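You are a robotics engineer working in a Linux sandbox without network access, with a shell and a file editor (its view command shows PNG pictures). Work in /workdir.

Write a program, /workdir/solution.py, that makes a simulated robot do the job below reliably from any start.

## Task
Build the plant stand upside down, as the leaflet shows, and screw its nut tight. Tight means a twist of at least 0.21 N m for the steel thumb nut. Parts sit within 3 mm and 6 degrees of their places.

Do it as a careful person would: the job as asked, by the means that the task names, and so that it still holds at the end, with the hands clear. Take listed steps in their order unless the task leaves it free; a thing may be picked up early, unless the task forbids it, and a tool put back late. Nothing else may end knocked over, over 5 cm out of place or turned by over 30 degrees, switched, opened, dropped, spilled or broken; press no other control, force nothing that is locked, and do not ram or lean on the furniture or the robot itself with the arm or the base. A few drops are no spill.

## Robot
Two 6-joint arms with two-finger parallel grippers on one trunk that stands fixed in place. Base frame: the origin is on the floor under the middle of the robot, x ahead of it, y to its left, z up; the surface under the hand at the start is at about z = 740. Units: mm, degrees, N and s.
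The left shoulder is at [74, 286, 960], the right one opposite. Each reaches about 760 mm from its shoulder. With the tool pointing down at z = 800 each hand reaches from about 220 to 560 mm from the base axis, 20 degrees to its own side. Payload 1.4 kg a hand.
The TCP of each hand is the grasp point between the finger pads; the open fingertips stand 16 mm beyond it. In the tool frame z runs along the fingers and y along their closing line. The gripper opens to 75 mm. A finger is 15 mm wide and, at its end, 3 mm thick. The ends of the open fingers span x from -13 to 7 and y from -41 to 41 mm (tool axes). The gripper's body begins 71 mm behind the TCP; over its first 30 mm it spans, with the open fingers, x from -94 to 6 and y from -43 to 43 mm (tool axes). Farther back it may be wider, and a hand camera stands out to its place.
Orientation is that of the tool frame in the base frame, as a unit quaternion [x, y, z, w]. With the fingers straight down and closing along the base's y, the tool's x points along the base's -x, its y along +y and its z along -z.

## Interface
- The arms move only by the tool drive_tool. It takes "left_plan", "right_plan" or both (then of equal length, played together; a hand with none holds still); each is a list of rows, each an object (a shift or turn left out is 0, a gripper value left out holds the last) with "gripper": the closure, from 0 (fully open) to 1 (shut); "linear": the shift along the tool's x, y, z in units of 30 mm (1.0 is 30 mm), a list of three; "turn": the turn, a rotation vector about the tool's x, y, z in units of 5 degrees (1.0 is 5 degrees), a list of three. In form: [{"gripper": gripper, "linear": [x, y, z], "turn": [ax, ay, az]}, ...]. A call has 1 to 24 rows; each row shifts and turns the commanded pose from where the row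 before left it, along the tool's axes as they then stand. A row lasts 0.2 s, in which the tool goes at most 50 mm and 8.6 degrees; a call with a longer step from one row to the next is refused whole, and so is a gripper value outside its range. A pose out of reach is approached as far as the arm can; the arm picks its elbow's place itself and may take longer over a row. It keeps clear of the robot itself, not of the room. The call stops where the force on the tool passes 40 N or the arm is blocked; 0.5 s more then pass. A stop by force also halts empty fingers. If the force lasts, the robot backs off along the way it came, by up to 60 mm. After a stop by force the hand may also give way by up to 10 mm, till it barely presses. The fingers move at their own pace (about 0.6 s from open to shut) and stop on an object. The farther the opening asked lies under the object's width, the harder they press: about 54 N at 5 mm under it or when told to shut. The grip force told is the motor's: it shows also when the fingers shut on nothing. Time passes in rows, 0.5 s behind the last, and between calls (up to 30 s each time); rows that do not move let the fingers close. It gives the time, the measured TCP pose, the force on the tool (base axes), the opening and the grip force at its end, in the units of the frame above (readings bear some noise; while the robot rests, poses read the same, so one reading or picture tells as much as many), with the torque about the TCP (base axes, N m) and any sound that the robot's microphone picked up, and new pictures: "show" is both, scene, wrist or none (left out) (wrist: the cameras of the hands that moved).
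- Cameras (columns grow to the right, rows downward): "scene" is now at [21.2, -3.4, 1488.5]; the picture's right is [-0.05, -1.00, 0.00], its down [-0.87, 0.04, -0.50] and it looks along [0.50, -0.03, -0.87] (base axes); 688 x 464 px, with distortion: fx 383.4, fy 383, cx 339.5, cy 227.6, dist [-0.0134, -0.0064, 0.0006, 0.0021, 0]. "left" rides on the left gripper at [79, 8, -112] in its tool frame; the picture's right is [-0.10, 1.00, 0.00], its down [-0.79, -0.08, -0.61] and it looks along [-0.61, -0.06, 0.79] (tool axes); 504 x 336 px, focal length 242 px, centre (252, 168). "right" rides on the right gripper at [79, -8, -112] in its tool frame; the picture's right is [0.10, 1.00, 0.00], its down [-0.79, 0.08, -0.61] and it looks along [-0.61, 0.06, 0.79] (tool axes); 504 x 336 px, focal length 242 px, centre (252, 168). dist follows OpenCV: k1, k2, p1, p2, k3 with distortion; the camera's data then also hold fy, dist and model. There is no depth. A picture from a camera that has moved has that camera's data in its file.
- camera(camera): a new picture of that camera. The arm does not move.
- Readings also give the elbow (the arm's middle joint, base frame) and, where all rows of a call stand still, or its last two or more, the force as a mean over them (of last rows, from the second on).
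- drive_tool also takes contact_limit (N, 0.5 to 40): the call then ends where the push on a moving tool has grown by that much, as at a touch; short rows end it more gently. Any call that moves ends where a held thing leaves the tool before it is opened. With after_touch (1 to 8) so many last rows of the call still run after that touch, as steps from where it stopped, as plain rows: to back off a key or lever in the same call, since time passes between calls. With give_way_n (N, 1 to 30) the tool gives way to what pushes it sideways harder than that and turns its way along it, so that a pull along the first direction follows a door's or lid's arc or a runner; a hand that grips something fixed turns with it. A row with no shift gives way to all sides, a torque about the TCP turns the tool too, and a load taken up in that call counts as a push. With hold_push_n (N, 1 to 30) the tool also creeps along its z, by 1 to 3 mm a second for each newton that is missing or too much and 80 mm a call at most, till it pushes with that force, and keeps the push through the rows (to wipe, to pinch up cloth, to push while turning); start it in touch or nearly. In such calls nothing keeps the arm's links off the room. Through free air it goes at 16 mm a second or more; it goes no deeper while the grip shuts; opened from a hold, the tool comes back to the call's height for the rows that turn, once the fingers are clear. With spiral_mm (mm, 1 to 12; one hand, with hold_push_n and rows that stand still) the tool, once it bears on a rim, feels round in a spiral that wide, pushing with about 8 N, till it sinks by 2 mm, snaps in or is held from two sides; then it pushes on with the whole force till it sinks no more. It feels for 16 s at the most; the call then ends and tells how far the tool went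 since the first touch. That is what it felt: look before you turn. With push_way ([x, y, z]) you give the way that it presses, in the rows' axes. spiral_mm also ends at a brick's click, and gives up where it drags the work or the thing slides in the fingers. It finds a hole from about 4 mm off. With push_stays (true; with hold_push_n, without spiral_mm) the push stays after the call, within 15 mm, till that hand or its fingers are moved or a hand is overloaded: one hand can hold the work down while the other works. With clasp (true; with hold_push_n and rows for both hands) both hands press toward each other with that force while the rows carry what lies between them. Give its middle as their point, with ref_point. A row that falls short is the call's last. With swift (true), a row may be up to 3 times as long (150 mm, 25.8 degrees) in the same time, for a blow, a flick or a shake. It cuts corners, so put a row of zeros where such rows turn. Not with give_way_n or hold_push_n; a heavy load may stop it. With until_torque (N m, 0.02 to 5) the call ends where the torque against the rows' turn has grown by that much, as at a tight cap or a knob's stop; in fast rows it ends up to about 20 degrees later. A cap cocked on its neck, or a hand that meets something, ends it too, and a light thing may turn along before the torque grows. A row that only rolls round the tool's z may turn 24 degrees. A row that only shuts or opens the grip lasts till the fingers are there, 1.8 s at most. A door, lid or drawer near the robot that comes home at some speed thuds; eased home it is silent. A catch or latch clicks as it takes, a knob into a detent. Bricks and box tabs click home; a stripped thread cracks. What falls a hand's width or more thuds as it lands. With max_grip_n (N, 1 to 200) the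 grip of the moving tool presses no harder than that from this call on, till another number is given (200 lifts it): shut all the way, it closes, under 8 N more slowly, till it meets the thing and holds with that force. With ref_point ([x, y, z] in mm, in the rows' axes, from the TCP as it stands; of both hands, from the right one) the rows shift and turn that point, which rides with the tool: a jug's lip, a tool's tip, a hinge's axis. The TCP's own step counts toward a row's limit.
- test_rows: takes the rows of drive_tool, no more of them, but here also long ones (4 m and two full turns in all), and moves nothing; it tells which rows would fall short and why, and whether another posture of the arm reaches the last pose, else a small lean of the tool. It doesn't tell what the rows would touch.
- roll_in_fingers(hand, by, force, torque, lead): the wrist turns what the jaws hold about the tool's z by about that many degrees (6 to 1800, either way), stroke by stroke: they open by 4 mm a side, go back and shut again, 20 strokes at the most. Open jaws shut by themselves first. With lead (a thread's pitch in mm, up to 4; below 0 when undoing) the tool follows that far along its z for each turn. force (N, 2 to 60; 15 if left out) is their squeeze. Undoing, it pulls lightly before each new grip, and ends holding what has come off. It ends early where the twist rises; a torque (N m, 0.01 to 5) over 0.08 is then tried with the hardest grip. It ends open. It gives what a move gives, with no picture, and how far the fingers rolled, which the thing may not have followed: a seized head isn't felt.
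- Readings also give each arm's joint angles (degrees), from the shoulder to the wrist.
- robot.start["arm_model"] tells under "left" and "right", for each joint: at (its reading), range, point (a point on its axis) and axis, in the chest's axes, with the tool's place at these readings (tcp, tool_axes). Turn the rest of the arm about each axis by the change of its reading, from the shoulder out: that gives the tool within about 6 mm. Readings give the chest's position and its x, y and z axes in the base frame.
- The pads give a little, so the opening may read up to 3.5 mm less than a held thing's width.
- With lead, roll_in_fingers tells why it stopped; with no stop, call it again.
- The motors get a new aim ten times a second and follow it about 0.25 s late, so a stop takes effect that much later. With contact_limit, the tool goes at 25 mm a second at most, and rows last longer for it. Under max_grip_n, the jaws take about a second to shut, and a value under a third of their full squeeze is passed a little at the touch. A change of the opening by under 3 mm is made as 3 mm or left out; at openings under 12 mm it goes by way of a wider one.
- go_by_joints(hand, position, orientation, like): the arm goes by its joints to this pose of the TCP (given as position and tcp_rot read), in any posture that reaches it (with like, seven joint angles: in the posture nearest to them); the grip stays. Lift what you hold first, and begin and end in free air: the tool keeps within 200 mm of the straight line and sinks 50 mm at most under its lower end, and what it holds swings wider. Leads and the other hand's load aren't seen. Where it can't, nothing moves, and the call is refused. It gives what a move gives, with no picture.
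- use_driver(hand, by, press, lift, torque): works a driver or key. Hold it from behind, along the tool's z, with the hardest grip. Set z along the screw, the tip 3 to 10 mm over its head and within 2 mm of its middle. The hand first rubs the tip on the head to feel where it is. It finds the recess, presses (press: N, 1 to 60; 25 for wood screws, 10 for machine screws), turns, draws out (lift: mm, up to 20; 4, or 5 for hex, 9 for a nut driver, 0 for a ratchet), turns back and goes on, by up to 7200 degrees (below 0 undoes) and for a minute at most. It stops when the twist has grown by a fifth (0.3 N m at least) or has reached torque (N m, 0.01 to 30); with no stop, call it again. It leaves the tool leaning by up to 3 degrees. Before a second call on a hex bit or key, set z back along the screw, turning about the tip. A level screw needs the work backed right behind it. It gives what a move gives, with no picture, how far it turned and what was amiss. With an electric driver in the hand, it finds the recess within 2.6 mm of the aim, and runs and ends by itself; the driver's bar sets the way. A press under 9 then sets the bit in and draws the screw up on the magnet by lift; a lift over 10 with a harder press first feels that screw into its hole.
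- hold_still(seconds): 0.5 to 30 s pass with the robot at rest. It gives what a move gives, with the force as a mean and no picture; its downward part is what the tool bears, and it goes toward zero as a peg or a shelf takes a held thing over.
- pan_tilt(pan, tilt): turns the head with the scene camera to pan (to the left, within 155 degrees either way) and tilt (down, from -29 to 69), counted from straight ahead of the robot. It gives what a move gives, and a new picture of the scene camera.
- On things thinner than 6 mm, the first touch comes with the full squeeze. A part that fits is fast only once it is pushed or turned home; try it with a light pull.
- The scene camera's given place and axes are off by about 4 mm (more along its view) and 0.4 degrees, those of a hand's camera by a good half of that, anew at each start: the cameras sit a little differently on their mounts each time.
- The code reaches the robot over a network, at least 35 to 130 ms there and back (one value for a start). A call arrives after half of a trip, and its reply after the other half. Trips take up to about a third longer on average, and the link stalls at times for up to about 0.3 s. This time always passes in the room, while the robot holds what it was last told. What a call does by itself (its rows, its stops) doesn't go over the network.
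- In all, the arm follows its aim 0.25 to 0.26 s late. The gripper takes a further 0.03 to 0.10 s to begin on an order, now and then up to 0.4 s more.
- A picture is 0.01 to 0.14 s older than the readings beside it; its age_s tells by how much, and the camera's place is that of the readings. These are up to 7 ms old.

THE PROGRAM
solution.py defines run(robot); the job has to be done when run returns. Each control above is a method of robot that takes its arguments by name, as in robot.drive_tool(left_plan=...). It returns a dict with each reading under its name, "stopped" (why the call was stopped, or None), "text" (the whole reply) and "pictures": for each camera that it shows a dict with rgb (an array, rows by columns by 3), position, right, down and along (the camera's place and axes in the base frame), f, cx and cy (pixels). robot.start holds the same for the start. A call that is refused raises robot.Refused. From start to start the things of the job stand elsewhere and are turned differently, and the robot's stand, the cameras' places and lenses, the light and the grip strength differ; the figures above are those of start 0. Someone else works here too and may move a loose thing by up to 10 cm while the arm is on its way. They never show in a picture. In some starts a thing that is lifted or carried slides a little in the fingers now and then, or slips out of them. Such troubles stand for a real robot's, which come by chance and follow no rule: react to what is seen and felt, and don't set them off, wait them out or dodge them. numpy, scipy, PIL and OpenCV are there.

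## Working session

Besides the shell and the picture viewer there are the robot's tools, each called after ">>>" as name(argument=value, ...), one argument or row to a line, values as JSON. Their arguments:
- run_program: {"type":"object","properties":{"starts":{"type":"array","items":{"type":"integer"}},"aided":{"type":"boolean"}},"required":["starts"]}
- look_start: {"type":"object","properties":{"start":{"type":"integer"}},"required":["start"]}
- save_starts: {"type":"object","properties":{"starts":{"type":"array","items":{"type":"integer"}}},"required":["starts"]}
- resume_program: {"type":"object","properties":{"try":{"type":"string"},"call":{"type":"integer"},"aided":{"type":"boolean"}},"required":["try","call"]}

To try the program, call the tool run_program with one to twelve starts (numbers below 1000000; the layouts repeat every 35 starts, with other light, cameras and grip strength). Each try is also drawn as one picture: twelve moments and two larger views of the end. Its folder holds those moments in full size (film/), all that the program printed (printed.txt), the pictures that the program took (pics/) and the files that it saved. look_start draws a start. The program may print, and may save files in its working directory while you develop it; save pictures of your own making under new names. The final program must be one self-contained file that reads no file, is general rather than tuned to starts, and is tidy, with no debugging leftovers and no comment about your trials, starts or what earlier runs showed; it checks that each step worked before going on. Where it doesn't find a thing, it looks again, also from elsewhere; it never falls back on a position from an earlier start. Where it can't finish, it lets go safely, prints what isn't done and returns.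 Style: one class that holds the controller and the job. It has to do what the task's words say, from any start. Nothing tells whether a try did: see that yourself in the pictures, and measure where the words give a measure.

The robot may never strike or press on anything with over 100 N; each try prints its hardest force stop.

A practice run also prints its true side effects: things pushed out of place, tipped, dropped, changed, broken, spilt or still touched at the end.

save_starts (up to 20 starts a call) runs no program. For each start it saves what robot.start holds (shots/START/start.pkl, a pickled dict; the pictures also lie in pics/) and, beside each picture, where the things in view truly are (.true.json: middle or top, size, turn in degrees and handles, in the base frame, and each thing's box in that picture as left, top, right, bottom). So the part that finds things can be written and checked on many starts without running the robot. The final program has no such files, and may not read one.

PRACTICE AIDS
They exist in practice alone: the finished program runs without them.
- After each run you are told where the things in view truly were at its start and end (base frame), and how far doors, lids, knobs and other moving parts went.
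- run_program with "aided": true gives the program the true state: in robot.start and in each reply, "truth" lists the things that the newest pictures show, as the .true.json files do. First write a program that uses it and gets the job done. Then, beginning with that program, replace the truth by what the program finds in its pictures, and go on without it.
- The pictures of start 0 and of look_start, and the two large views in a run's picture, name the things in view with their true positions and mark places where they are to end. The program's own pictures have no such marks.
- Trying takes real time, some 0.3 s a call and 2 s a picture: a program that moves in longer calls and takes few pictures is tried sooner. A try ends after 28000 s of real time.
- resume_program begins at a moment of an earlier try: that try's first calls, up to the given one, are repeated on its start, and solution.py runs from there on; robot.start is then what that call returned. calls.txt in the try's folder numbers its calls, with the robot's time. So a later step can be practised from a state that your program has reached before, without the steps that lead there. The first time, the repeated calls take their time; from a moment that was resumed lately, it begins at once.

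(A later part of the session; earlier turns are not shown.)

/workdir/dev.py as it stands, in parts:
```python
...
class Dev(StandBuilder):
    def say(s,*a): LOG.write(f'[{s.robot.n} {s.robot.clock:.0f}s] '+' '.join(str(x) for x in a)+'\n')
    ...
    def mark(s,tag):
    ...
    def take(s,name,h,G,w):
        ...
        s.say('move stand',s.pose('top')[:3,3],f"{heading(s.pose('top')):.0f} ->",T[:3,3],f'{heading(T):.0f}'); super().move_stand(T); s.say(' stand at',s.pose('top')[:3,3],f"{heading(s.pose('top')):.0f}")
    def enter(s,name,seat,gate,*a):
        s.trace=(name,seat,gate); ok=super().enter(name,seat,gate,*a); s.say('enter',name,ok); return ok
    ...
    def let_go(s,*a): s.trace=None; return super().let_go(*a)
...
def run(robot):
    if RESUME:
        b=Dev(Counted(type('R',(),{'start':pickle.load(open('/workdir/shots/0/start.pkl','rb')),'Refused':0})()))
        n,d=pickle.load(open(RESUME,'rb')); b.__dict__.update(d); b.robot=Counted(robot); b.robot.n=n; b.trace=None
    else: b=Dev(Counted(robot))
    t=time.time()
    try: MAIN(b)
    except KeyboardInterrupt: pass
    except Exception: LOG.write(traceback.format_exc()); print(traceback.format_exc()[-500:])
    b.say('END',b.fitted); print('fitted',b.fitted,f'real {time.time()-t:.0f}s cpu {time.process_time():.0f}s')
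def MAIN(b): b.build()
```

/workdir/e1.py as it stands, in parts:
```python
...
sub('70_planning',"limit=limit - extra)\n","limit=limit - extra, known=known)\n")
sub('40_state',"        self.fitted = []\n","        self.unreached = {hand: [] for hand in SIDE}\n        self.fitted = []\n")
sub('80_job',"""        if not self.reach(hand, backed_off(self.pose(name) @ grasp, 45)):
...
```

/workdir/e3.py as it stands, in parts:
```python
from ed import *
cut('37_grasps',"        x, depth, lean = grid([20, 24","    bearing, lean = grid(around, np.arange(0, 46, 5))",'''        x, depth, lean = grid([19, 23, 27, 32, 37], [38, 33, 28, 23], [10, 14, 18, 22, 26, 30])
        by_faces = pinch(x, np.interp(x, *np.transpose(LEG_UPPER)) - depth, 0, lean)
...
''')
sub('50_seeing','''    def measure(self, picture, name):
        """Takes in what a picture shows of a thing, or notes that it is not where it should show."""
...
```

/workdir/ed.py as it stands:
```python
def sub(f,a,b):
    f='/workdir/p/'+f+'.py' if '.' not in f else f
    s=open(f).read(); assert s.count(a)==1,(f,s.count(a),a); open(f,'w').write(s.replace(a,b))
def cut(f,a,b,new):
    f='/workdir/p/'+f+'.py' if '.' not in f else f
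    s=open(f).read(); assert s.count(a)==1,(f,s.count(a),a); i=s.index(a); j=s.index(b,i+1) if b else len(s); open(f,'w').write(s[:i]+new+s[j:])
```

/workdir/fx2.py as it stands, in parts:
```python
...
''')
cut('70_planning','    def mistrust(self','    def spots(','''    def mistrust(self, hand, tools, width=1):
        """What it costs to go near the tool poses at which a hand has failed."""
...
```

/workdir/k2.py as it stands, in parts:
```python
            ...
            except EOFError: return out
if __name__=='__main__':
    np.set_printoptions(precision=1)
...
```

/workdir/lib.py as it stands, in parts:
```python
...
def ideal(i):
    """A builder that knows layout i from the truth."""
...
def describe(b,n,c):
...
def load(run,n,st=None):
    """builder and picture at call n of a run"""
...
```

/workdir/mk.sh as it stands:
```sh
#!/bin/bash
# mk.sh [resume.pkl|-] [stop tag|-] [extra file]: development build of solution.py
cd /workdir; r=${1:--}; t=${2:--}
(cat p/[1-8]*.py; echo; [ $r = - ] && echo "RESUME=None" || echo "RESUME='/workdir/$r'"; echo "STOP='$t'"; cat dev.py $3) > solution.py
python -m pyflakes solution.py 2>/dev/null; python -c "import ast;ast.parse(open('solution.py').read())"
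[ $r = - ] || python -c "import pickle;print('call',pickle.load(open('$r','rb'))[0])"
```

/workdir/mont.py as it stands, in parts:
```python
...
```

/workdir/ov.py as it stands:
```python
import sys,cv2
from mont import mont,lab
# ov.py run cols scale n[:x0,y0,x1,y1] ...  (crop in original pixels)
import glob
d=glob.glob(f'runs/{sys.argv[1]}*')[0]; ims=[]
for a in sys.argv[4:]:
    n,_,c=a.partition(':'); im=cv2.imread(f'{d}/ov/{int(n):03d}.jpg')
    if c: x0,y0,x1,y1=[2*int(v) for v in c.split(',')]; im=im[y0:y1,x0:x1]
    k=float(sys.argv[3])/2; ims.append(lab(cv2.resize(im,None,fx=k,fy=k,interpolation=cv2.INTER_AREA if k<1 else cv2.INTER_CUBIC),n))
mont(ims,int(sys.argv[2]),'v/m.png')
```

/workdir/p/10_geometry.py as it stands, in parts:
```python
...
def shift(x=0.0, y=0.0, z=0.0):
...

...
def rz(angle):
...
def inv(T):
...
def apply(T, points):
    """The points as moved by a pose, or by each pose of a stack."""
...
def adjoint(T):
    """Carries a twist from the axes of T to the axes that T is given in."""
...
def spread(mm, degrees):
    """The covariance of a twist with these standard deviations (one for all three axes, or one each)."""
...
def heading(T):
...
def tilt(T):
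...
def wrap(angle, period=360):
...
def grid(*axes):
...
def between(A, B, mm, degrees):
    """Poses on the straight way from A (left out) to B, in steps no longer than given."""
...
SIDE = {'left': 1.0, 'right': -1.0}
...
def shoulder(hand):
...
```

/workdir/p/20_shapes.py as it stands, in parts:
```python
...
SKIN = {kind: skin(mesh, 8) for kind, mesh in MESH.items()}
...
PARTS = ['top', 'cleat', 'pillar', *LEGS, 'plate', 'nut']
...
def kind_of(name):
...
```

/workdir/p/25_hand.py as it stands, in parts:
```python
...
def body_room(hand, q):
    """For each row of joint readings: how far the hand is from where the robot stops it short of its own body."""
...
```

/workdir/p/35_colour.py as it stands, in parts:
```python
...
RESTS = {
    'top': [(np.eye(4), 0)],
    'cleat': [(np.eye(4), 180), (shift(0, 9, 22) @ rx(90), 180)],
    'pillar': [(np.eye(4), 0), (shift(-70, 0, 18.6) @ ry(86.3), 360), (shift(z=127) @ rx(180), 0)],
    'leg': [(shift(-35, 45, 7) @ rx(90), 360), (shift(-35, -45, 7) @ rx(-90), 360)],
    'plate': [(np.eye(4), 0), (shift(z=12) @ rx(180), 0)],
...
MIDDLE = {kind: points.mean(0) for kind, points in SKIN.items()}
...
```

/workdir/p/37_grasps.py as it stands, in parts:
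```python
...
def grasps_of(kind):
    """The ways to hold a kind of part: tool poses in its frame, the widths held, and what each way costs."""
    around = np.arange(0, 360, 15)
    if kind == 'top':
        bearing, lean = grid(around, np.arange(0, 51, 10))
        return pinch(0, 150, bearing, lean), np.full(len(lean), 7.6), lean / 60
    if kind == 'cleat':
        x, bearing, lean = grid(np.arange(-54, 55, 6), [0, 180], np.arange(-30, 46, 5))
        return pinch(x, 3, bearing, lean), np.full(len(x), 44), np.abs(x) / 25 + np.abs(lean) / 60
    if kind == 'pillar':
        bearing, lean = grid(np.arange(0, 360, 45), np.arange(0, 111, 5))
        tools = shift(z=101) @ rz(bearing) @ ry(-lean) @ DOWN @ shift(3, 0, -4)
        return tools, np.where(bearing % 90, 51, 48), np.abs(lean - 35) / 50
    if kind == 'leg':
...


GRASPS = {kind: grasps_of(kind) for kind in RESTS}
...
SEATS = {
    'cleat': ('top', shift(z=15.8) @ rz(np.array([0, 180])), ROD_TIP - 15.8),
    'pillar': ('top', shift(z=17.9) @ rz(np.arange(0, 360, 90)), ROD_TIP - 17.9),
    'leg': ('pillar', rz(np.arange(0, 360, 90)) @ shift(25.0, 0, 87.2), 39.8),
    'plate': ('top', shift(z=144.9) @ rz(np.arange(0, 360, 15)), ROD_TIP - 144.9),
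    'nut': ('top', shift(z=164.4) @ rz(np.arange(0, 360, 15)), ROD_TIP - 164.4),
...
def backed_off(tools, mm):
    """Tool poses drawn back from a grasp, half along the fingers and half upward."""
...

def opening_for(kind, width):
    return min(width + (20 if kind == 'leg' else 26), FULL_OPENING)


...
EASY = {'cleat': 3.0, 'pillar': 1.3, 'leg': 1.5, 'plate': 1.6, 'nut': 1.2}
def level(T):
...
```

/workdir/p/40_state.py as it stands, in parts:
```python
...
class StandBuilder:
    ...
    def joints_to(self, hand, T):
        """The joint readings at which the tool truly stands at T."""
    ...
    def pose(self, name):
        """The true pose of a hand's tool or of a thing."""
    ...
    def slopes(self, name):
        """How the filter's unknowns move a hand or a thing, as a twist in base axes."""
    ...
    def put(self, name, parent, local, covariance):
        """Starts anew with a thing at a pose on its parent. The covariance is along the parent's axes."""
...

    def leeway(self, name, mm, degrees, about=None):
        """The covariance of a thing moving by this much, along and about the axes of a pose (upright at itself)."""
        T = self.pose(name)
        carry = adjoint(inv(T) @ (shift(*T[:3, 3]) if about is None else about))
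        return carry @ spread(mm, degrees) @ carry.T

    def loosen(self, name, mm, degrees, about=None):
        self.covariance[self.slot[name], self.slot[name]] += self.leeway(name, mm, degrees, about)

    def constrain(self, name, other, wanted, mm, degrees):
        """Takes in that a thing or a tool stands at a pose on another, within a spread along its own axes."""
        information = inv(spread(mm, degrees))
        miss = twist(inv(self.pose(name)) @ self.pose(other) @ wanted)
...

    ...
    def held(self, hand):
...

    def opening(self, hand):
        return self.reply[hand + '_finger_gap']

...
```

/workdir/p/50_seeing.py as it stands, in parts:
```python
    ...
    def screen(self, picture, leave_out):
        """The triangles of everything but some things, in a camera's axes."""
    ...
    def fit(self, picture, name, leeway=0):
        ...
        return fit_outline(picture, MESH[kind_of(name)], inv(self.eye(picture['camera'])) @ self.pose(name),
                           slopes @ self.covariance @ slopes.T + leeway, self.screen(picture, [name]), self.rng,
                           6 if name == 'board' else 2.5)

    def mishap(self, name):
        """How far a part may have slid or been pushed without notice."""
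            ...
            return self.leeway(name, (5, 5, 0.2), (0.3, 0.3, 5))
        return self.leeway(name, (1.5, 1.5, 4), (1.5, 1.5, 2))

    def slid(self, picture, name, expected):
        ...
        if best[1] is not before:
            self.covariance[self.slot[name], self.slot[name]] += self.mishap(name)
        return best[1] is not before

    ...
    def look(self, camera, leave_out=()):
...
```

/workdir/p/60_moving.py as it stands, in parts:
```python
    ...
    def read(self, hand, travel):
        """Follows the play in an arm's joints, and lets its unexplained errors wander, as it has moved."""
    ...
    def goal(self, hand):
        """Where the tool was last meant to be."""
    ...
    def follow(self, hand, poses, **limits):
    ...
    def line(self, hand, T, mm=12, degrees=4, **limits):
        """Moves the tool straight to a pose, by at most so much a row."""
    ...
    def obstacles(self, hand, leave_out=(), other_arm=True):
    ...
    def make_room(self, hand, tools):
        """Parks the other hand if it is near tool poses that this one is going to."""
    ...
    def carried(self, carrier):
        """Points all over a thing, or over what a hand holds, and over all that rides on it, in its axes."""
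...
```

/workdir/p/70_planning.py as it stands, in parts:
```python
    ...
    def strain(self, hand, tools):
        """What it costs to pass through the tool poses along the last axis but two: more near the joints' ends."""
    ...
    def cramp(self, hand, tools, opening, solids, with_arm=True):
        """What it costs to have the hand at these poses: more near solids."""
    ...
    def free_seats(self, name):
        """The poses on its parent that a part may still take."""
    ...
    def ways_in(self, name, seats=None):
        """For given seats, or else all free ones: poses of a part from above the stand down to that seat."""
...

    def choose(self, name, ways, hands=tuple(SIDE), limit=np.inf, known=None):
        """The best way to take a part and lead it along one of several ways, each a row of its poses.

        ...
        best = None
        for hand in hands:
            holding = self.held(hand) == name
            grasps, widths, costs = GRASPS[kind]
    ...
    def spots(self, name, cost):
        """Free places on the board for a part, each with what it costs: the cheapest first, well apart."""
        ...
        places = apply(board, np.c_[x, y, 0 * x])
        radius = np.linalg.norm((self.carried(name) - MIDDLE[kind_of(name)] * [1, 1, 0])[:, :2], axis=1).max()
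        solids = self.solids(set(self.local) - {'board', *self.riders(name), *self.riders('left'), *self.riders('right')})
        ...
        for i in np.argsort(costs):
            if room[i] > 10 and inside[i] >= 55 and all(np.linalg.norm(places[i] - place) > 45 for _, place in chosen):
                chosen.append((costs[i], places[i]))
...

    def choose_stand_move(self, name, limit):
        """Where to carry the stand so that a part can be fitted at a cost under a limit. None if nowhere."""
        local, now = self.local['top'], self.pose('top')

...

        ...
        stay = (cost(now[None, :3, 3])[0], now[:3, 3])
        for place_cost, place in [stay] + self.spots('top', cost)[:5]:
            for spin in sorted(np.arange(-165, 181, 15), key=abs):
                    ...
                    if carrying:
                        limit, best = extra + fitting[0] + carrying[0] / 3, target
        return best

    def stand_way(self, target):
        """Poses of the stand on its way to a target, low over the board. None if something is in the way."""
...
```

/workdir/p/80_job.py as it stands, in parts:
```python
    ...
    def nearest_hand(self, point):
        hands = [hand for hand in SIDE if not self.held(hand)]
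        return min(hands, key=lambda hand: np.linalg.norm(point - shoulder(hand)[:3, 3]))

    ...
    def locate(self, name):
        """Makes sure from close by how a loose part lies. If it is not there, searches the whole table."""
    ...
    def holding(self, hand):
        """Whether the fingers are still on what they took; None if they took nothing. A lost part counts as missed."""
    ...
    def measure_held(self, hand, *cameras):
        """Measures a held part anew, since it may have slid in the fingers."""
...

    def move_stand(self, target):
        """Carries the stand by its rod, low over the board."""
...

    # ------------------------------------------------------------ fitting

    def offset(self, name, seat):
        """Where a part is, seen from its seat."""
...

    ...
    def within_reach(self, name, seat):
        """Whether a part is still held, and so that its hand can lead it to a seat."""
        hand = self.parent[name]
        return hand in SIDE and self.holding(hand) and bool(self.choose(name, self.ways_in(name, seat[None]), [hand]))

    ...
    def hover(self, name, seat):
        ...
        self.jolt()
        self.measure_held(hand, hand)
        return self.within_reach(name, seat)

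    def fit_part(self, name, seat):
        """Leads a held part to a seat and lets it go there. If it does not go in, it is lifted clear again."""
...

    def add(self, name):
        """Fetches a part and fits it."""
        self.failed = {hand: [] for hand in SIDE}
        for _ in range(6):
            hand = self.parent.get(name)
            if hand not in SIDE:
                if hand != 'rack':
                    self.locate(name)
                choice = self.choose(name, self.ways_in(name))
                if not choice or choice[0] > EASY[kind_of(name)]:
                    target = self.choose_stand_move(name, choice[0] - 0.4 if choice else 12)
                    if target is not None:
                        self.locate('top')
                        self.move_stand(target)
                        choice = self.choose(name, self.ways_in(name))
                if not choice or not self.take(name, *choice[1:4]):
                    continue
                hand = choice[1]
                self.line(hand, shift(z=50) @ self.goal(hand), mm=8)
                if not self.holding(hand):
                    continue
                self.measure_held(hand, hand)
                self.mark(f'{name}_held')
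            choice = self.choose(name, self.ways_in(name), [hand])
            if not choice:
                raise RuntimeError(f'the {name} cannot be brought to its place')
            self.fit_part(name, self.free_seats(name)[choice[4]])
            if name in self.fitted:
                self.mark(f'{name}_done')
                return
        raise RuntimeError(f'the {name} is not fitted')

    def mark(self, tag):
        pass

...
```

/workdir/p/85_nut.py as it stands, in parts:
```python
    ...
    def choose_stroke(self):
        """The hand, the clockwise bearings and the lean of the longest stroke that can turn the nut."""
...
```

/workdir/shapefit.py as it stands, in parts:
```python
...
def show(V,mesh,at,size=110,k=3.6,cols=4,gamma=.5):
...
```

```bash
cd /workdir; export OMP_NUM_THREADS=1 OPENBLAS_NUM_THREADS=1; cat > r1.py <<'E'
from lib import *
def built(i,upto):
    b=ideal(i)
    for n in PARTS[1:PARTS.index(upto)]:
        c=b.choose(n,b.ways_in(n))
        if not c or c[0]>EASY[kind_of(n)]:
            T=b.choose_stand_move(n,c[0]-.4 if c else 12)
            if T is not None: b.local['top']=inv(b.pose('board'))@T; c=b.choose(n,b.ways_in(n))
        p=SEATS[kind_of(n)][0]; b.put(n,p,b.free_seats(n)[c[4] if c else 0],spread(.1,.1)); b.fitted.append(n)
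    return b
if __name__=='__main__':
    b,p=load('031_start74',64); b.failed={h:[] for h in SIDE}
    T=b.pose('pillar'); print(T[:3,3],T[:3,2],b.pose('top')[:3,3],b.pose('socket')[:3,3])
    for h in SIDE:
        g,w,c=GRASPS['pillar']; at=T@g; picks=np.stack([backed_off(at,45),backed_off(at,20),at,shift(z=50)@at],1)
        st=b.strain(h,picks); ok=np.flatnonzero(np.isfinite(st))
        print(h,[(i//23*45,i%23*5,round(float(st[i]),1),round(float(b.cramp(h,picks[i,:3],75,b.obstacles(h,[],False))),1)) for i in ok])
    rng=np.random.default_rng(0)
    b=built(1,'leg3')
    for k in range(10):
        b.put('leg3','board',shift(rng.uniform(-140,0),rng.uniform(100,250)*rng.choice([1,-.5]))@rz(rng.uniform(0,360))@RESTS['leg'][k%2][0],spread(.1,.1))
        t=time.time(); c=b.choose('leg3',b.ways_in('leg3')); s=describe(b,'leg3',c)
        T=b.choose_stand_move('leg3',12)
        if T is not None:
            l=b.local['top']; b.local['top']=inv(b.pose('board'))@T; s+=' moved '+describe(b,'leg3',b.choose('leg3',b.ways_in('leg3'))); b.local['top']=l
        print(b.pose('leg3')[:3,3],s,f'{time.time()-t:.0f}s')
E
python r1.py
```

```text
[416.44 364.19 770.42] [-0.98 -0.17  0.06] [432.53  85.67 751.67] [472.67 376.15 751.64]
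left [(np.int64(90), np.int64(60), 1.1, inf), (np.int64(90), np.int64(65), 1.2, inf), (np.int64(270), np.int64(55), 1.3, inf), (np.int64(270), np.int64(60), 0.5, inf), (np.int64(270), np.int64(65), 1.8, inf)]
right [(np.int64(270), np.int64(30), 3.1, inf), (np.int64(270), np.int64(35), 1.0, inf), (np.int64(270), np.int64(40), 0.6, inf), (np.int64(270), np.int64(45), 0.4, inf), (np.int64(270), np.int64(50), 0.2, inf), (np.int64(270), np.int64(55), 0.2, inf), (np.int64(270), np.int64(60), 0.1, inf), (np.int64(270), np.int64(65), 0.1, inf), (np.int64(270), np.int64(70), 0.1, inf), (np.int64(270), np.int64(75), 0.1, inf), (np.int64(270), np.int64(80), 0.1, inf), (np.int64(270), np.int64(85), 0.2, inf), (np.int64(270), np.int64(90), 0.3, inf), (np.int64(270), np.int64(95), 0.5, inf), (np.int64(270), np.int64(100), 0.8, inf), (np.int64(270), np.int64(105), 1.9, inf), (np.int64(315), np.int64(35), 2.5, inf), (np.int64(315), np.int64(40), 1.1, inf), (np.int64(315), np.int64(45), 0.8, inf), (np.int64(315), np.int64(50), 0.7, inf), (np.int64(315), np.int64(55), 0.6, inf), (np.int64(315), np.int64(60), 0.6, inf), (np.int64(315), np.int64(65), 0.7, inf), (np.int64(315), np.int64(70), 0.9, inf), (np.int64(315), np.int64(75), 1.3, inf), (np.int64(315), np.int64(80), 1.9, inf), (np.int64(315), np.int64(85), 3.0, inf)]
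[394.32  47.24 759.  ] leg3:NONE moved leg3:4.2l,lean90 0s
[456.32 160.48 759.  ] leg3:4.4l,lean88 moved leg3:4.4l,lean88 0s
[ 477.13 -173.8   759.  ] leg3:NONE 0s
[ 325.31 -301.04  759.  ] leg3:NONE moved leg3:4.5r,lean89 1s
[493.49 -41.03 759.  ] leg3:6.4l,lean85 moved leg3:4.5l,lean87 0s
[ 364.71 -267.01  759.  ] leg3:NONE moved leg3:4.3r,lean90 0s
[ 422.35 -244.75  759.  ] leg3:NONE moved leg3:5.0r,lean86 1s
[ 363.28 -300.11  759.  ] leg3:NONE moved leg3:4.6r,lean89 1s
[ 443.44 -289.43  759.  ] leg3:NONE 0s
[ 394.41 -188.51  759.  ] leg3:NONE moved leg3:4.5r,lean87 0s
```

```bash
cd /workdir; python ov.py 031_start74 2 0.7 3 64
```

```text
(no output)
```

View /workdir/v/m.png

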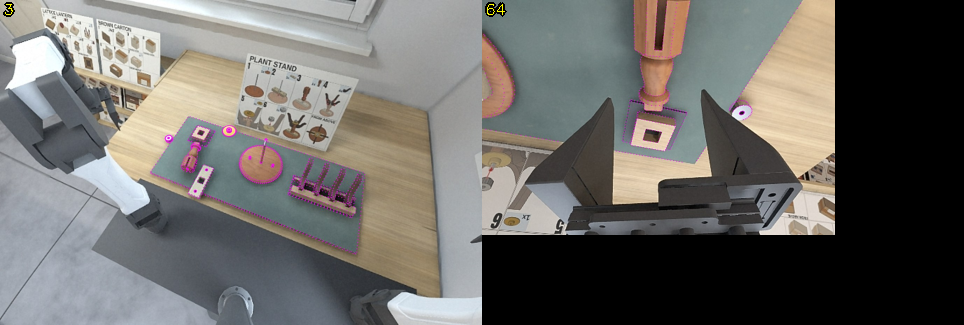

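```bash
cd /workdir; cat > fx3.py <<'E'
from ed import *
# pillar: grasps with the camera toward its head
sub('37_grasps',"grid(np.arange(0, 360, 45), np.arange(0, 111, 5))","grid(np.arange(0, 360, 45), np.r_[-110:-59:10, 0:111:5])")
sub('37_grasps',"np.where(bearing % 90, 51, 48), np.abs(lean - 35) / 50","np.where(bearing % 90, 51, 48), np.abs(np.abs(lean) - 35) / 50")
# leeway as a whole covariance
cut('40_state','    def leeway(self','    def constrain(','''    def leeway(self, name, mm, degrees, about=None):
        """What the covariance grows by if a thing moves this much, in the axes of a pose (upright at itself)."""
        T = self.pose(name)
        carry = adjoint(inv(T) @ (shift(*T[:3, 3]) if about is None else about))
        result = np.zeros_like(self.covariance)
        result[self.slot[name], self.slot[name]] = carry @ spread(mm, degrees) @ carry.T
        return result

    def loosen(self, name, mm, degrees, about=None):
        self.covariance += self.leeway(name, mm, degrees, about)

''')
sub('50_seeing',"slopes @ self.covariance @ slopes.T + leeway, self.screen(picture, [name]), self.rng,","slopes @ (self.covariance + leeway) @ slopes.T, self.screen(picture, [name]), self.rng,")
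sub('50_seeing',"        return self.leeway(name, (1.5, 1.5, 4), (1.5, 1.5, 2))\n","""        if name in self.fitted:
            return self.leeway(name, (0.2, 0.2, 4), (0.6, 0.6, 1)) + self.leeway('top', (3, 3, 0), (0, 0, 3))
        return self.leeway(name, (1.5, 1.5, 4), (1.5, 1.5, 2))
""")
s=open('p/50_seeing.py').read(); s=s.replace("self.covariance[self.slot[name], self.slot[name]] += self.mishap(name)","self.covariance += self.mishap(name)"); open('p/50_seeing.py','w').write(s)
# planning
sub('70_planning',"def choose(self, name, ways, hands=tuple(SIDE), limit=np.inf, known=None):","def choose(self, name, ways, limit=np.inf, known=None):")
sub('70_planning',"        for hand in hands:\n","        for hand in [self.parent[name]] if self.parent[name] in SIDE else self.free_hands():\n")
sub('40_state',"    def opening(self, hand):","""    def free_hands(self):
        return [hand for hand in SIDE if not self.held(hand)]

    def opening(self, hand):""")
sub('80_job',"""        hands = [hand for hand in SIDE if not self.held(hand)]
        return min(hands, key""","        return min(self.free_hands(), key")
sub('80_job',"self.ways_in(name, seat[None]), [hand]))","self.ways_in(name, seat[None])))")
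sub('70_planning','''        """Where to carry the stand so that a part can be fitted at a cost under a limit. None if nowhere."""''','''        """Where to carry the stand so that a part can be fitted at a cost under a limit: that cost and pose, or None."""''')
sub('70_planning',"                        limit, best = extra + fitting[0] + carrying[0] / 3, target\n        return best\n","""                        limit = extra + fitting[0] + carrying[0] / 3
                        best = (limit, target)
        return best
""")
open('p/70_planning.py','a').write('''
    def plan(self, name, limit=12):
        """What it costs to fit a part from where it is, and where the stand goes first (None if it stays)."""
        choice = self.choose(name, self.ways_in(name), limit)
        staying = (choice[0] if choice else np.inf, None)
        if staying[0] <= EASY[kind_of(name)]:
            return staying
        return self.choose_stand_move(name, min(staying[0] - 0.4, limit)) or staying

    def choose_rest(self, name, limit):
        """Where to set a part down so that it can then be fitted at a cost under a limit. None if nowhere."""
        kind, parent, local = kind_of(name), self.parent[name], self.local[name]
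        now, best = self.pose(name), None

        def cost(places):
            reach = np.min([np.linalg.norm((places - shoulder(hand)[:3, 3])[:, :2], axis=1) for hand in SIDE], 0)
            return np.abs(reach - 360) / 100 + np.linalg.norm(places - now[:3, 3], axis=1) / 400

        for _, place in self.spots(name, cost)[:4]:
            for rest, _ in RESTS[kind]:
                for yaw in range(0, 360, 30):
                    target = shift(*place) @ rz(yaw) @ shift(*-apply(rest, MIDDLE[kind])[:2]) @ rest
                    carrying = self.choose(name, way_down(target), 3 * limit)
                    if carrying:
                        self.parent[name], self.local[name] = 'board', inv(self.pose('board')) @ target
                        total = self.plan(name, limit - carrying[0] / 3)[0] + carrying[0] / 3
                        self.parent[name], self.local[name] = parent, local
                        if total < limit:
                            limit, best = total - 0.2, target
        return best

''')
sub('37_grasps','def opening_for(','''def way_down(target):
    """The one way, from above, to where a part is set down."""
    return (shift(z=np.array([40, 0])) @ target)[None]


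def opening_for(''')
sub('70_planning',"(self.carried(name) - MIDDLE[kind_of(name)] * [1, 1, 0])[:, :2], axis=1).max()","(self.carried(name) - MIDDLE[kind_of(name)]) * [1, 1, name != 'top'], axis=1).max()")
cut('80_job','    def move_stand(self','    # ------------------------------------------------------------ fitting','''    def fetch(self, name, choice):
        """Takes a part in a chosen way, if it is not held yet, and lifts it. False if it is not held then."""
        _, hand, grasp, width, _ = choice
        if self.held(hand) != name and self.take(name, hand, grasp, width):
            self.line(hand, shift(z=50) @ self.goal(hand), mm=8)
            if self.holding(hand):
                self.measure_held(hand, hand)
                self.mark(f'{name}_held')
        return self.held(hand) == name

    def set_down(self, hand, target):
        """Lowers what a hand holds onto the board, and lets it go."""
        name = self.held(hand)
        down = between(self.goal(hand), shift(z=-1) @ target @ inv(self.local[name]), 3, 4)
        self.follow(hand, np.r_[down, [down[-1]] * 3], free=False,
                    push=np.r_[np.zeros(len(down)), 0.3, 0.6, 0.9] * self.load(hand)[0])
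        if self.holding(hand):
            self.put(name, 'board', inv(self.pose('board')) @ target, spread((3, 3, 0.3), (0.25, 0.25, 3)))
        self.let_go(hand, max(self.width[hand], 20))
        self.look(hand)

    def move_part(self, name, target):
        """Sets a part down at a target."""
        choice = self.choose(name, way_down(target))
        if choice and self.fetch(name, choice):
            hand = choice[1]
            if self.reach(hand, shift(z=40) @ target @ inv(self.local[name])) and self.holding(hand):
                self.measure_held(hand, hand)
                self.line(hand, shift(z=12) @ target @ inv(self.local[name]))
                self.set_down(hand, target)

    def move_stand(self, target):
        """Carries the stand by its rod, low over the board."""
        way = self.stand_way(target)
        choice = None if way is None else self.choose('top', way[None, ::max(len(way) // 4, 1)])
        if not choice:
            return
        _, hand, grasp, width, _ = choice
        self.make_room(hand, way[::2] @ grasp)
        if not self.take('top', hand, grasp, width):
            return
        grasp = inv(self.local['top'])
        self.follow(hand, [self.goal(hand)] * 3, free=False, push=np.array([0.7, 0.4, 0.1]) * self.load(hand)[0])
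        self.line(hand, way[0] @ grasp)
        if self.holding(hand) and self.follow(hand, np.r_[way, way[-1:]] @ grasp):
            self.line(hand, way[-1] @ grasp)
        if self.holding(hand):
            self.set_down(hand, self.pose('board') @ level(inv(self.pose('board')) @ self.pose('top')))
        else:
            self.let_go(hand, 20)

''')
cut('80_job','    def add(self, name):','    def mark(self','''    def add(self, name):
        """Fetches a part and fits it. The stand or the part is first set elsewhere if that makes it easier."""
        self.failed = {hand: [] for hand in SIDE}
        for _ in range(10):
            if self.stand_lost():
                self.locate('top')
            if self.parent.get(name, 'board') == 'board' or name in self.missed and self.parent[name] not in SIDE:
                self.locate(name)
            cost, stand_target = self.plan(name)
            if cost > EASY[kind_of(name)] + 5:
                rest = self.choose_rest(name, min(cost - 2, 10))
                if rest is not None:
                    self.move_part(name, rest)
                    continue
            if stand_target is not None:
                self.locate('top')
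                self.move_stand(stand_target)
            choice = self.choose(name, self.ways_in(name))
            if not choice or self.stand_lost() or not self.fetch(name, choice):
                continue
            choice = self.choose(name, self.ways_in(name))
            if choice:
                self.fit_part(name, self.free_seats(name)[choice[4]])
            if name in self.fitted:
                self.mark(f'{name}_done')
                return
        raise RuntimeError(f'the {name} is not fitted')

''')
sub('80_job','    def offset(self, name, seat):','''    def stand_lost(self):
        """Whether the stand was not where it should show."""
        return 'top' not in self.local or 'top' in self.missed and not self.seen & set(self.fitted)

    def offset(self, name, seat):''')
sub('80_job',"""        self.measure_held(hand, hand)
        return self.within_reach(name, seat)
""","""        self.measure_held(hand, hand)
        return not self.stand_lost() and self.within_reach(name, seat)
""")
sub('dev.py',"    def enter(s,","""    def move_part(s,n,T):
        s.say('move part',n,s.pose(n)[:3,3],'->',T[:3,3],T[:3,2]); super().move_part(n,T)
    def enter(s,""")
open('t6.py','w').write('''from lib import *
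def step(b,n):
    s=''; c,T=b.plan(n)
    if c>EASY[kind_of(n)]+5:
        R=b.choose_rest(n,min(c-2,10))
        if R is not None:
            s+=f'<{R[0,3]:.0f},{R[1,3]:.0f},{heading(R):.0f}>'; b.put(n,'board',inv(b.pose('board'))@R,spread(.1,.1)); c,T=b.plan(n)
    if T is not None:
        s+=f'[{T[0,3]:.0f},{T[1,3]:.0f},{wrap(heading(T)-heading(b.pose("top"))):.0f}]'; b.local['top']=inv(b.pose('board'))@T
    c=b.choose(n,b.ways_in(n))
    s+=describe(b,n,c).replace('lean','').replace('leg','L')+' '
    p=SEATS[kind_of(n)][0]; b.put(n,p,b.free_seats(n)[c[4] if c else 0],spread(.1,.1)); b.fitted.append(n)
    return s
if __name__=='__main__':
  for i in ([int(a) for a in sys.argv[1:]] or range(35)):
    b=ideal(i); t=time.time(); s=f'{i:2d} '
    for n in PARTS[1:]: s+=step(b,n)
    k=b.choose_stroke(); s+=f'{k[0][0]}{len(k[1])*8},{k[2]}' if k else 'NOSTROKE'
    print(s,f'{time.time()-t:.0f}s',flush=True)
''')
E
python fx3.py; ./mk.sh; export OMP_NUM_THREADS=1 OPENBLAS_NUM_THREADS=1; python t6.py 4 5 9 12 20 29 0 28
cat > r1.py <<'E'
from t6 import *
import copy
b,p=load('031_start74',64); b.failed={h:[] for h in SIDE}; t=time.time(); print(step(b,'pillar'),time.time()-t)
rng=np.random.default_rng(0); b0=ideal(1)
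for n in PARTS[1:5]: step(b0,n)
for k in range(8):
    b=copy.deepcopy(b0); t=time.time()
    b.put('leg3','board',shift(rng.uniform(-140,0),rng.uniform(160,250)*rng.choice([1,-1]))@rz(rng.uniform(0,360))@RESTS['leg'][k%2][0],spread(.1,.1))
    print(b.pose('leg3')[:3,3],step(b,'leg3'),f'{time.time()-t:.0f}s')
E
python r1.py
```

```text
 4 [315,70,-30]cleat:2.3l,5,x-13 pillar:0.3l,50 L1:0.9r,26 [315,70,45]L2:0.9r,26 [315,70,75]L3:1.6r,22 [315,70,90]L4:1.6r,22 plate:0.1l,0 nut:0.0l,0 l168,15 4s
 5 cleat:2.9l,45,x-37 pillar:0.2l,45 [395,60,-30]L1:1.5r,30 [395,60,60]L2:1.5r,30 L3:NONE L4:NONE plate:1.2l,25 nut:0.6l,15 l168,15 15s
 9 [400,30,-15]cleat:2.8l,5,x-13 pillar:0.0l,35 L1:1.2r,30 L2:1.4r,30 [400,30,-120]L3:3.1r,26 [400,30,-90]L4:3.1r,26 plate:1.4l,30 nut:0.6l,15 l168,15 4s
12 [395,20,-15]cleat:2.4l,20,x9 pillar:0.5l,60 L1:1.0r,30 L2:1.2r,30 [395,20,-75]L3:2.0r,22 [395,20,-90]L4:2.0r,22 plate:1.5l,35 nut:0.6l,15 l168,15 3s
20 cleat:2.7l,35,x-60 [309,-48,-30]pillar:1.7l,70 L1:0.7r,18 L2:0.7r,18 L3:0.9r,18 [309,-48,75]L4:0.7r,18 plate:0.8l,20 nut:0.5l,15 l168,15 5s
29 cleat:2.1l,45,x37 pillar:0.6l,65 L1:1.3l,30 L2:1.5r,30 [335,84,-120]L3:2.9r,26 [335,84,-90]L4:2.9r,26 plate:0.6l,0 nut:0.0l,0 l168,15 3s
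 0 cleat:3.8r,10,x-32 pillar:0.2r,45 L1:1.2r,30 L2:1.4r,30 [365,-20,60]L3:0.8r,18 [365,-20,90]L4:0.8r,18 plate:1.0l,20 nut:0.6l,15 l168,15 6s
28 [346,7,30]cleat:4.0l,5,x49 pillar:0.0l,35 L1:0.8r,26 L2:0.8r,26 [346,7,60]L3:0.8r,18 [346,7,90]L4:0.8r,18 plate:1.1l,25 nut:0.4l,10 l168,15 6s
pillar:1.6l,70  0.2231295108795166
[393.68  91.05 759.  ] [488,-153,-60]L3:4.0l,90  0s
[456.24 165.72 759.  ] L3:NONE  2s
[ 478.87 -291.94  759.  ] L3:NONE  1s
[ 327.11 -423.89  759.  ] [467,-113,90]L3:4.3r,89  0s
[492.77   8.43 759.  ] [488,-153,-45]L3:4.4l,88  0s
[ 366.41 -383.34  759.  ] [437,-104,90]L3:4.7r,89  1s
[ 424.11 -364.79  759.  ] [406,-64,45]L3:5.0r,88  1s
[ 365.11 -425.05  759.  ] [467,-113,90]L3:4.3r,89  0s
```

```bash
cd /workdir; export OMP_NUM_THREADS=1 OPENBLAS_NUM_THREADS=1; cat > r2.py <<'E'
from t6 import *
def why(b,n,hands=SIDE):
    T=b.pose(n); print(n,T[:3,3],heading(T))
    for h in hands:
        g,w,c=GRASPS[kind_of(n)]; at=T@g; picks=np.stack([backed_off(at,45),backed_off(at,20),at,shift(z=50)@at],1)
        st=b.strain(h,picks); ok=np.flatnonzero(np.isfinite(st)); out=[]
        for i in ok:
            cr=b.cramp(h,picks[i,:3],opening_for(kind_of(n),w[i]),b.obstacles(h,[],False)); q=b.joints_to(h,picks[i])
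            out.append((round(float(c[i]+st[i]+cr),1),int(i),round(float(st[i]),1),round(float(cr),1),round(180-tilt(at[i])),round(body_room(h,q).min()),q[2].round()))
        print(h,len(ok)); [print('  ',o) for o in sorted(out,key=lambda o:(o[0],-o[5]))[:5]]
if __name__=='__main__':
  for i in (5,9,29):
    b=ideal(i); print(i,b.pose('board')[:3,3],heading(b.pose('board')))
    for n in PARTS[1:5]: step(b,n)
    why(b,'leg3',['right'])
E
python r2.py
```

```text
5 [485.  80. 752.] 0.0
leg3 [ 469.7 -202.   761.5] 0.0
right 120
   (0.7, 53, 0.0, 0.1, 29, 50, array([ 14.,  35., 108.,   8.,  97.,  12.]))
   (0.7, 68, 0.0, 0.1, 17, 50, array([13., 41., 90., 32., 94., 12.]))
   (0.8, 10, 0.0, 0.2, 25, 50, array([ 14.,  36., 105.,  14.,  96.,  13.]))
   (0.8, 34, 0.0, 0.2, 25, 50, array([ 14.,  36., 104.,  15.,  96.,  13.]))
   (0.8, 39, 0.0, 0.2, 21, 50, array([13., 38., 98., 23., 95., 13.]))
9 [490.  42. 752.] 1.0
leg3 [ 479.62 -240.22  761.5 ] 0.9999999999999998
right 120
   (0.7, 53, 0.0, 0.1, 29, 50, array([  8.,  35., 108.,   8.,  94.,   7.]))
   (0.7, 68, 0.0, 0.1, 17, 50, array([ 8., 41., 90., 32., 92.,  7.]))
   (0.8, 10, 0.0, 0.2, 25, 50, array([  8.,  36., 105.,  14.,  93.,   7.]))
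   (0.8, 34, 0.0, 0.2, 25, 50, array([  8.,  36., 104.,  15.,  93.,   7.]))
   (0.8, 39, 0.0, 0.2, 21, 50, array([ 8., 38., 98., 23., 93.,  7.]))
29 [425.  71. 752.] -2.0
leg3 [ 399.87 -210.29  761.5 ] -1.9999999999999996
right 120
   (0.7, 53, 0.0, 0.1, 29, 50, array([ 16.,  24., 127.,   1.,  99.,  16.]))
   (0.7, 68, 0.0, 0.1, 17, 50, array([ 14.,  28., 112.,  23.,  95.,  15.]))
   (0.8, 10, 0.0, 0.2, 25, 50, array([ 16.,  24., 125.,   7.,  97.,  16.]))
   (0.8, 34, 0.0, 0.2, 25, 50, array([ 15.,  24., 124.,   8.,  97.,  16.]))
   (0.8, 39, 0.0, 0.2, 21, 50, array([ 15.,  26., 119.,  15.,  96.,  16.]))
```

```bash
cd /workdir; export OMP_NUM_THREADS=1 OPENBLAS_NUM_THREADS=1; cat > fx4.py <<'E'
from ed import *
sub('70_planning',"(self.carried(name) - MIDDLE[kind_of(name)]) * [1, 1, name != 'top'], axis=1).max()","(SKIN[kind_of(name)] - MIDDLE[kind_of(name)]) * [1, 1, name != 'top'], axis=1).max()")
sub('70_planning',"inside[i] >= 55 and all(np.linalg.norm(places[i] - place) > 45","inside[i] >= 50 and all(np.linalg.norm(places[i] - place) > 35")
sub('70_planning',"self.spots('top', cost)[:5]","self.spots('top', cost)[:8]")
E
python fx4.py; python t6.py 5 9 29 12 22 34; cat > r3.py <<'E'
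from r2 import *
import copy
rng=np.random.default_rng(0); b0=ideal(1)
for n in PARTS[1:5]: step(b0,n)
print(b0.pose('top')[:3,3],b0.pose('rack')[:3,3])
for k in range(3):
    b=copy.deepcopy(b0); t=time.time()
    b.put('leg3','board',shift(rng.uniform(-140,0),rng.uniform(160,250)*rng.choice([1,-1]))@rz(rng.uniform(0,360))@RESTS['leg'][k%2][0],spread(.1,.1))
    if k: why(b,'leg3')
E
python r3.py
```

```text
 5 cleat:2.9l,45,x-37 pillar:0.2l,45 [375,30,0]L1:1.0r,30 L2:1.0r,30 [375,30,-90]L3:1.7r,22 [375,30,-90]L4:1.7r,22 plate:1.2l,25 nut:0.6l,15 l168,15 4s
 9 [400,30,-15]cleat:2.8l,5,x-13 pillar:0.0l,35 L1:1.2r,30 L2:1.4r,30 [381,0,-75]L3:1.3r,18 [381,0,-90]L4:1.2r,18 plate:1.4l,30 nut:0.6l,15 l168,15 5s
29 cleat:2.1l,45,x37 pillar:0.6l,65 L1:1.3l,30 L2:1.5r,30 [314,45,75]L3:1.0r,18 [314,45,90]L4:0.9r,18 plate:0.6l,0 nut:0.0l,0 l168,15 4s
12 [395,20,-15]cleat:2.4l,20,x9 pillar:0.5l,60 L1:1.0r,30 L2:1.2r,30 [375,-10,-60]L3:1.0r,18 [375,-10,-90]L4:0.9r,18 plate:1.5l,35 nut:0.6l,15 l168,15 4s
22 cleat:3.0l,45,x-37 pillar:0.3l,50 [395,20,15]L1:1.0r,30 L2:1.2r,30 [375,-10,60]L3:1.0r,18 [375,-10,90]L4:0.9r,18 plate:1.3l,30 nut:0.6l,15 l168,15 5s
34 [395,20,-15]cleat:1.4l,30,x-5 pillar:0.0l,35 L1:1.0r,30 L2:1.2r,30 [375,-10,-60]L3:1.0r,18 [375,-10,-90]L4:0.9r,18 plate:1.5l,35 nut:0.6l,15 l168,15 4s
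[ 487.57 -153.01  752.  ] [ 490. -387.  752.]
leg3 [456.24 165.72 759.  ] -140.77124017774668
left 14
   (inf, 120, 0.0, inf, 30, 50, array([ 39.,  47., 100.,  30., 120., -96.]))
   (inf, 121, 0.0, inf, 20, 50, array([ 35.,  44.,  99.,  34., 110., -99.]))
   (inf, 122, 0.0, inf, 10, 50, array([  32.,   43.,   97.,   38.,  100., -102.]))
   (inf, 123, 0.3, inf, 0, 50, array([  28.,   44.,   93.,   43.,   90., -106.]))
   (inf, 124, 1.2, inf, 10, 50, array([  24.,   46.,   88.,   50.,   81., -111.]))
right 4
   (inf, 136, 0.8, inf, 30, 50, array([48., 66., 52., 32., 91.,  2.]))
   (inf, 137, 0.0, inf, 40, 50, array([48., 58., 74.,  8., 91.,  1.]))
   (inf, 138, 0.0, inf, 50, 50, array([ 48.,  54.,  89., -12.,  92.,   1.]))
   (inf, 139, 0.0, inf, 60, 50, array([ 48.,  54.,  99., -33.,  92.,   1.]))
leg3 [ 478.87 -291.94  759.  ] -65.45283997017987
left 0
right 16
   (inf, 140, 0.7, inf, 30, 50, array([-17.,  65.,  64.,  69.,  66.,  52.]))
   (inf, 141, 0.0, inf, 20, 50, array([-14.,  57.,  75.,  59.,  73.,  57.]))
   (inf, 142, 0.0, inf, 10, 50, array([-11.,  51.,  83.,  51.,  81.,  61.]))
   (inf, 143, 0.0, inf, 0, 50, array([-8., 46., 90., 44., 90., 65.]))
   (inf, 144, 0.0, inf, 10, 50, array([-4., 42., 96., 39., 99., 68.]))
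```

```bash
cd /workdir; ./mk.sh; free -m
```

```text
               total        used        free      shared  buff/cache   available
Mem:            3984         364        3608          13         237        3620
Swap:              0           0           0
```

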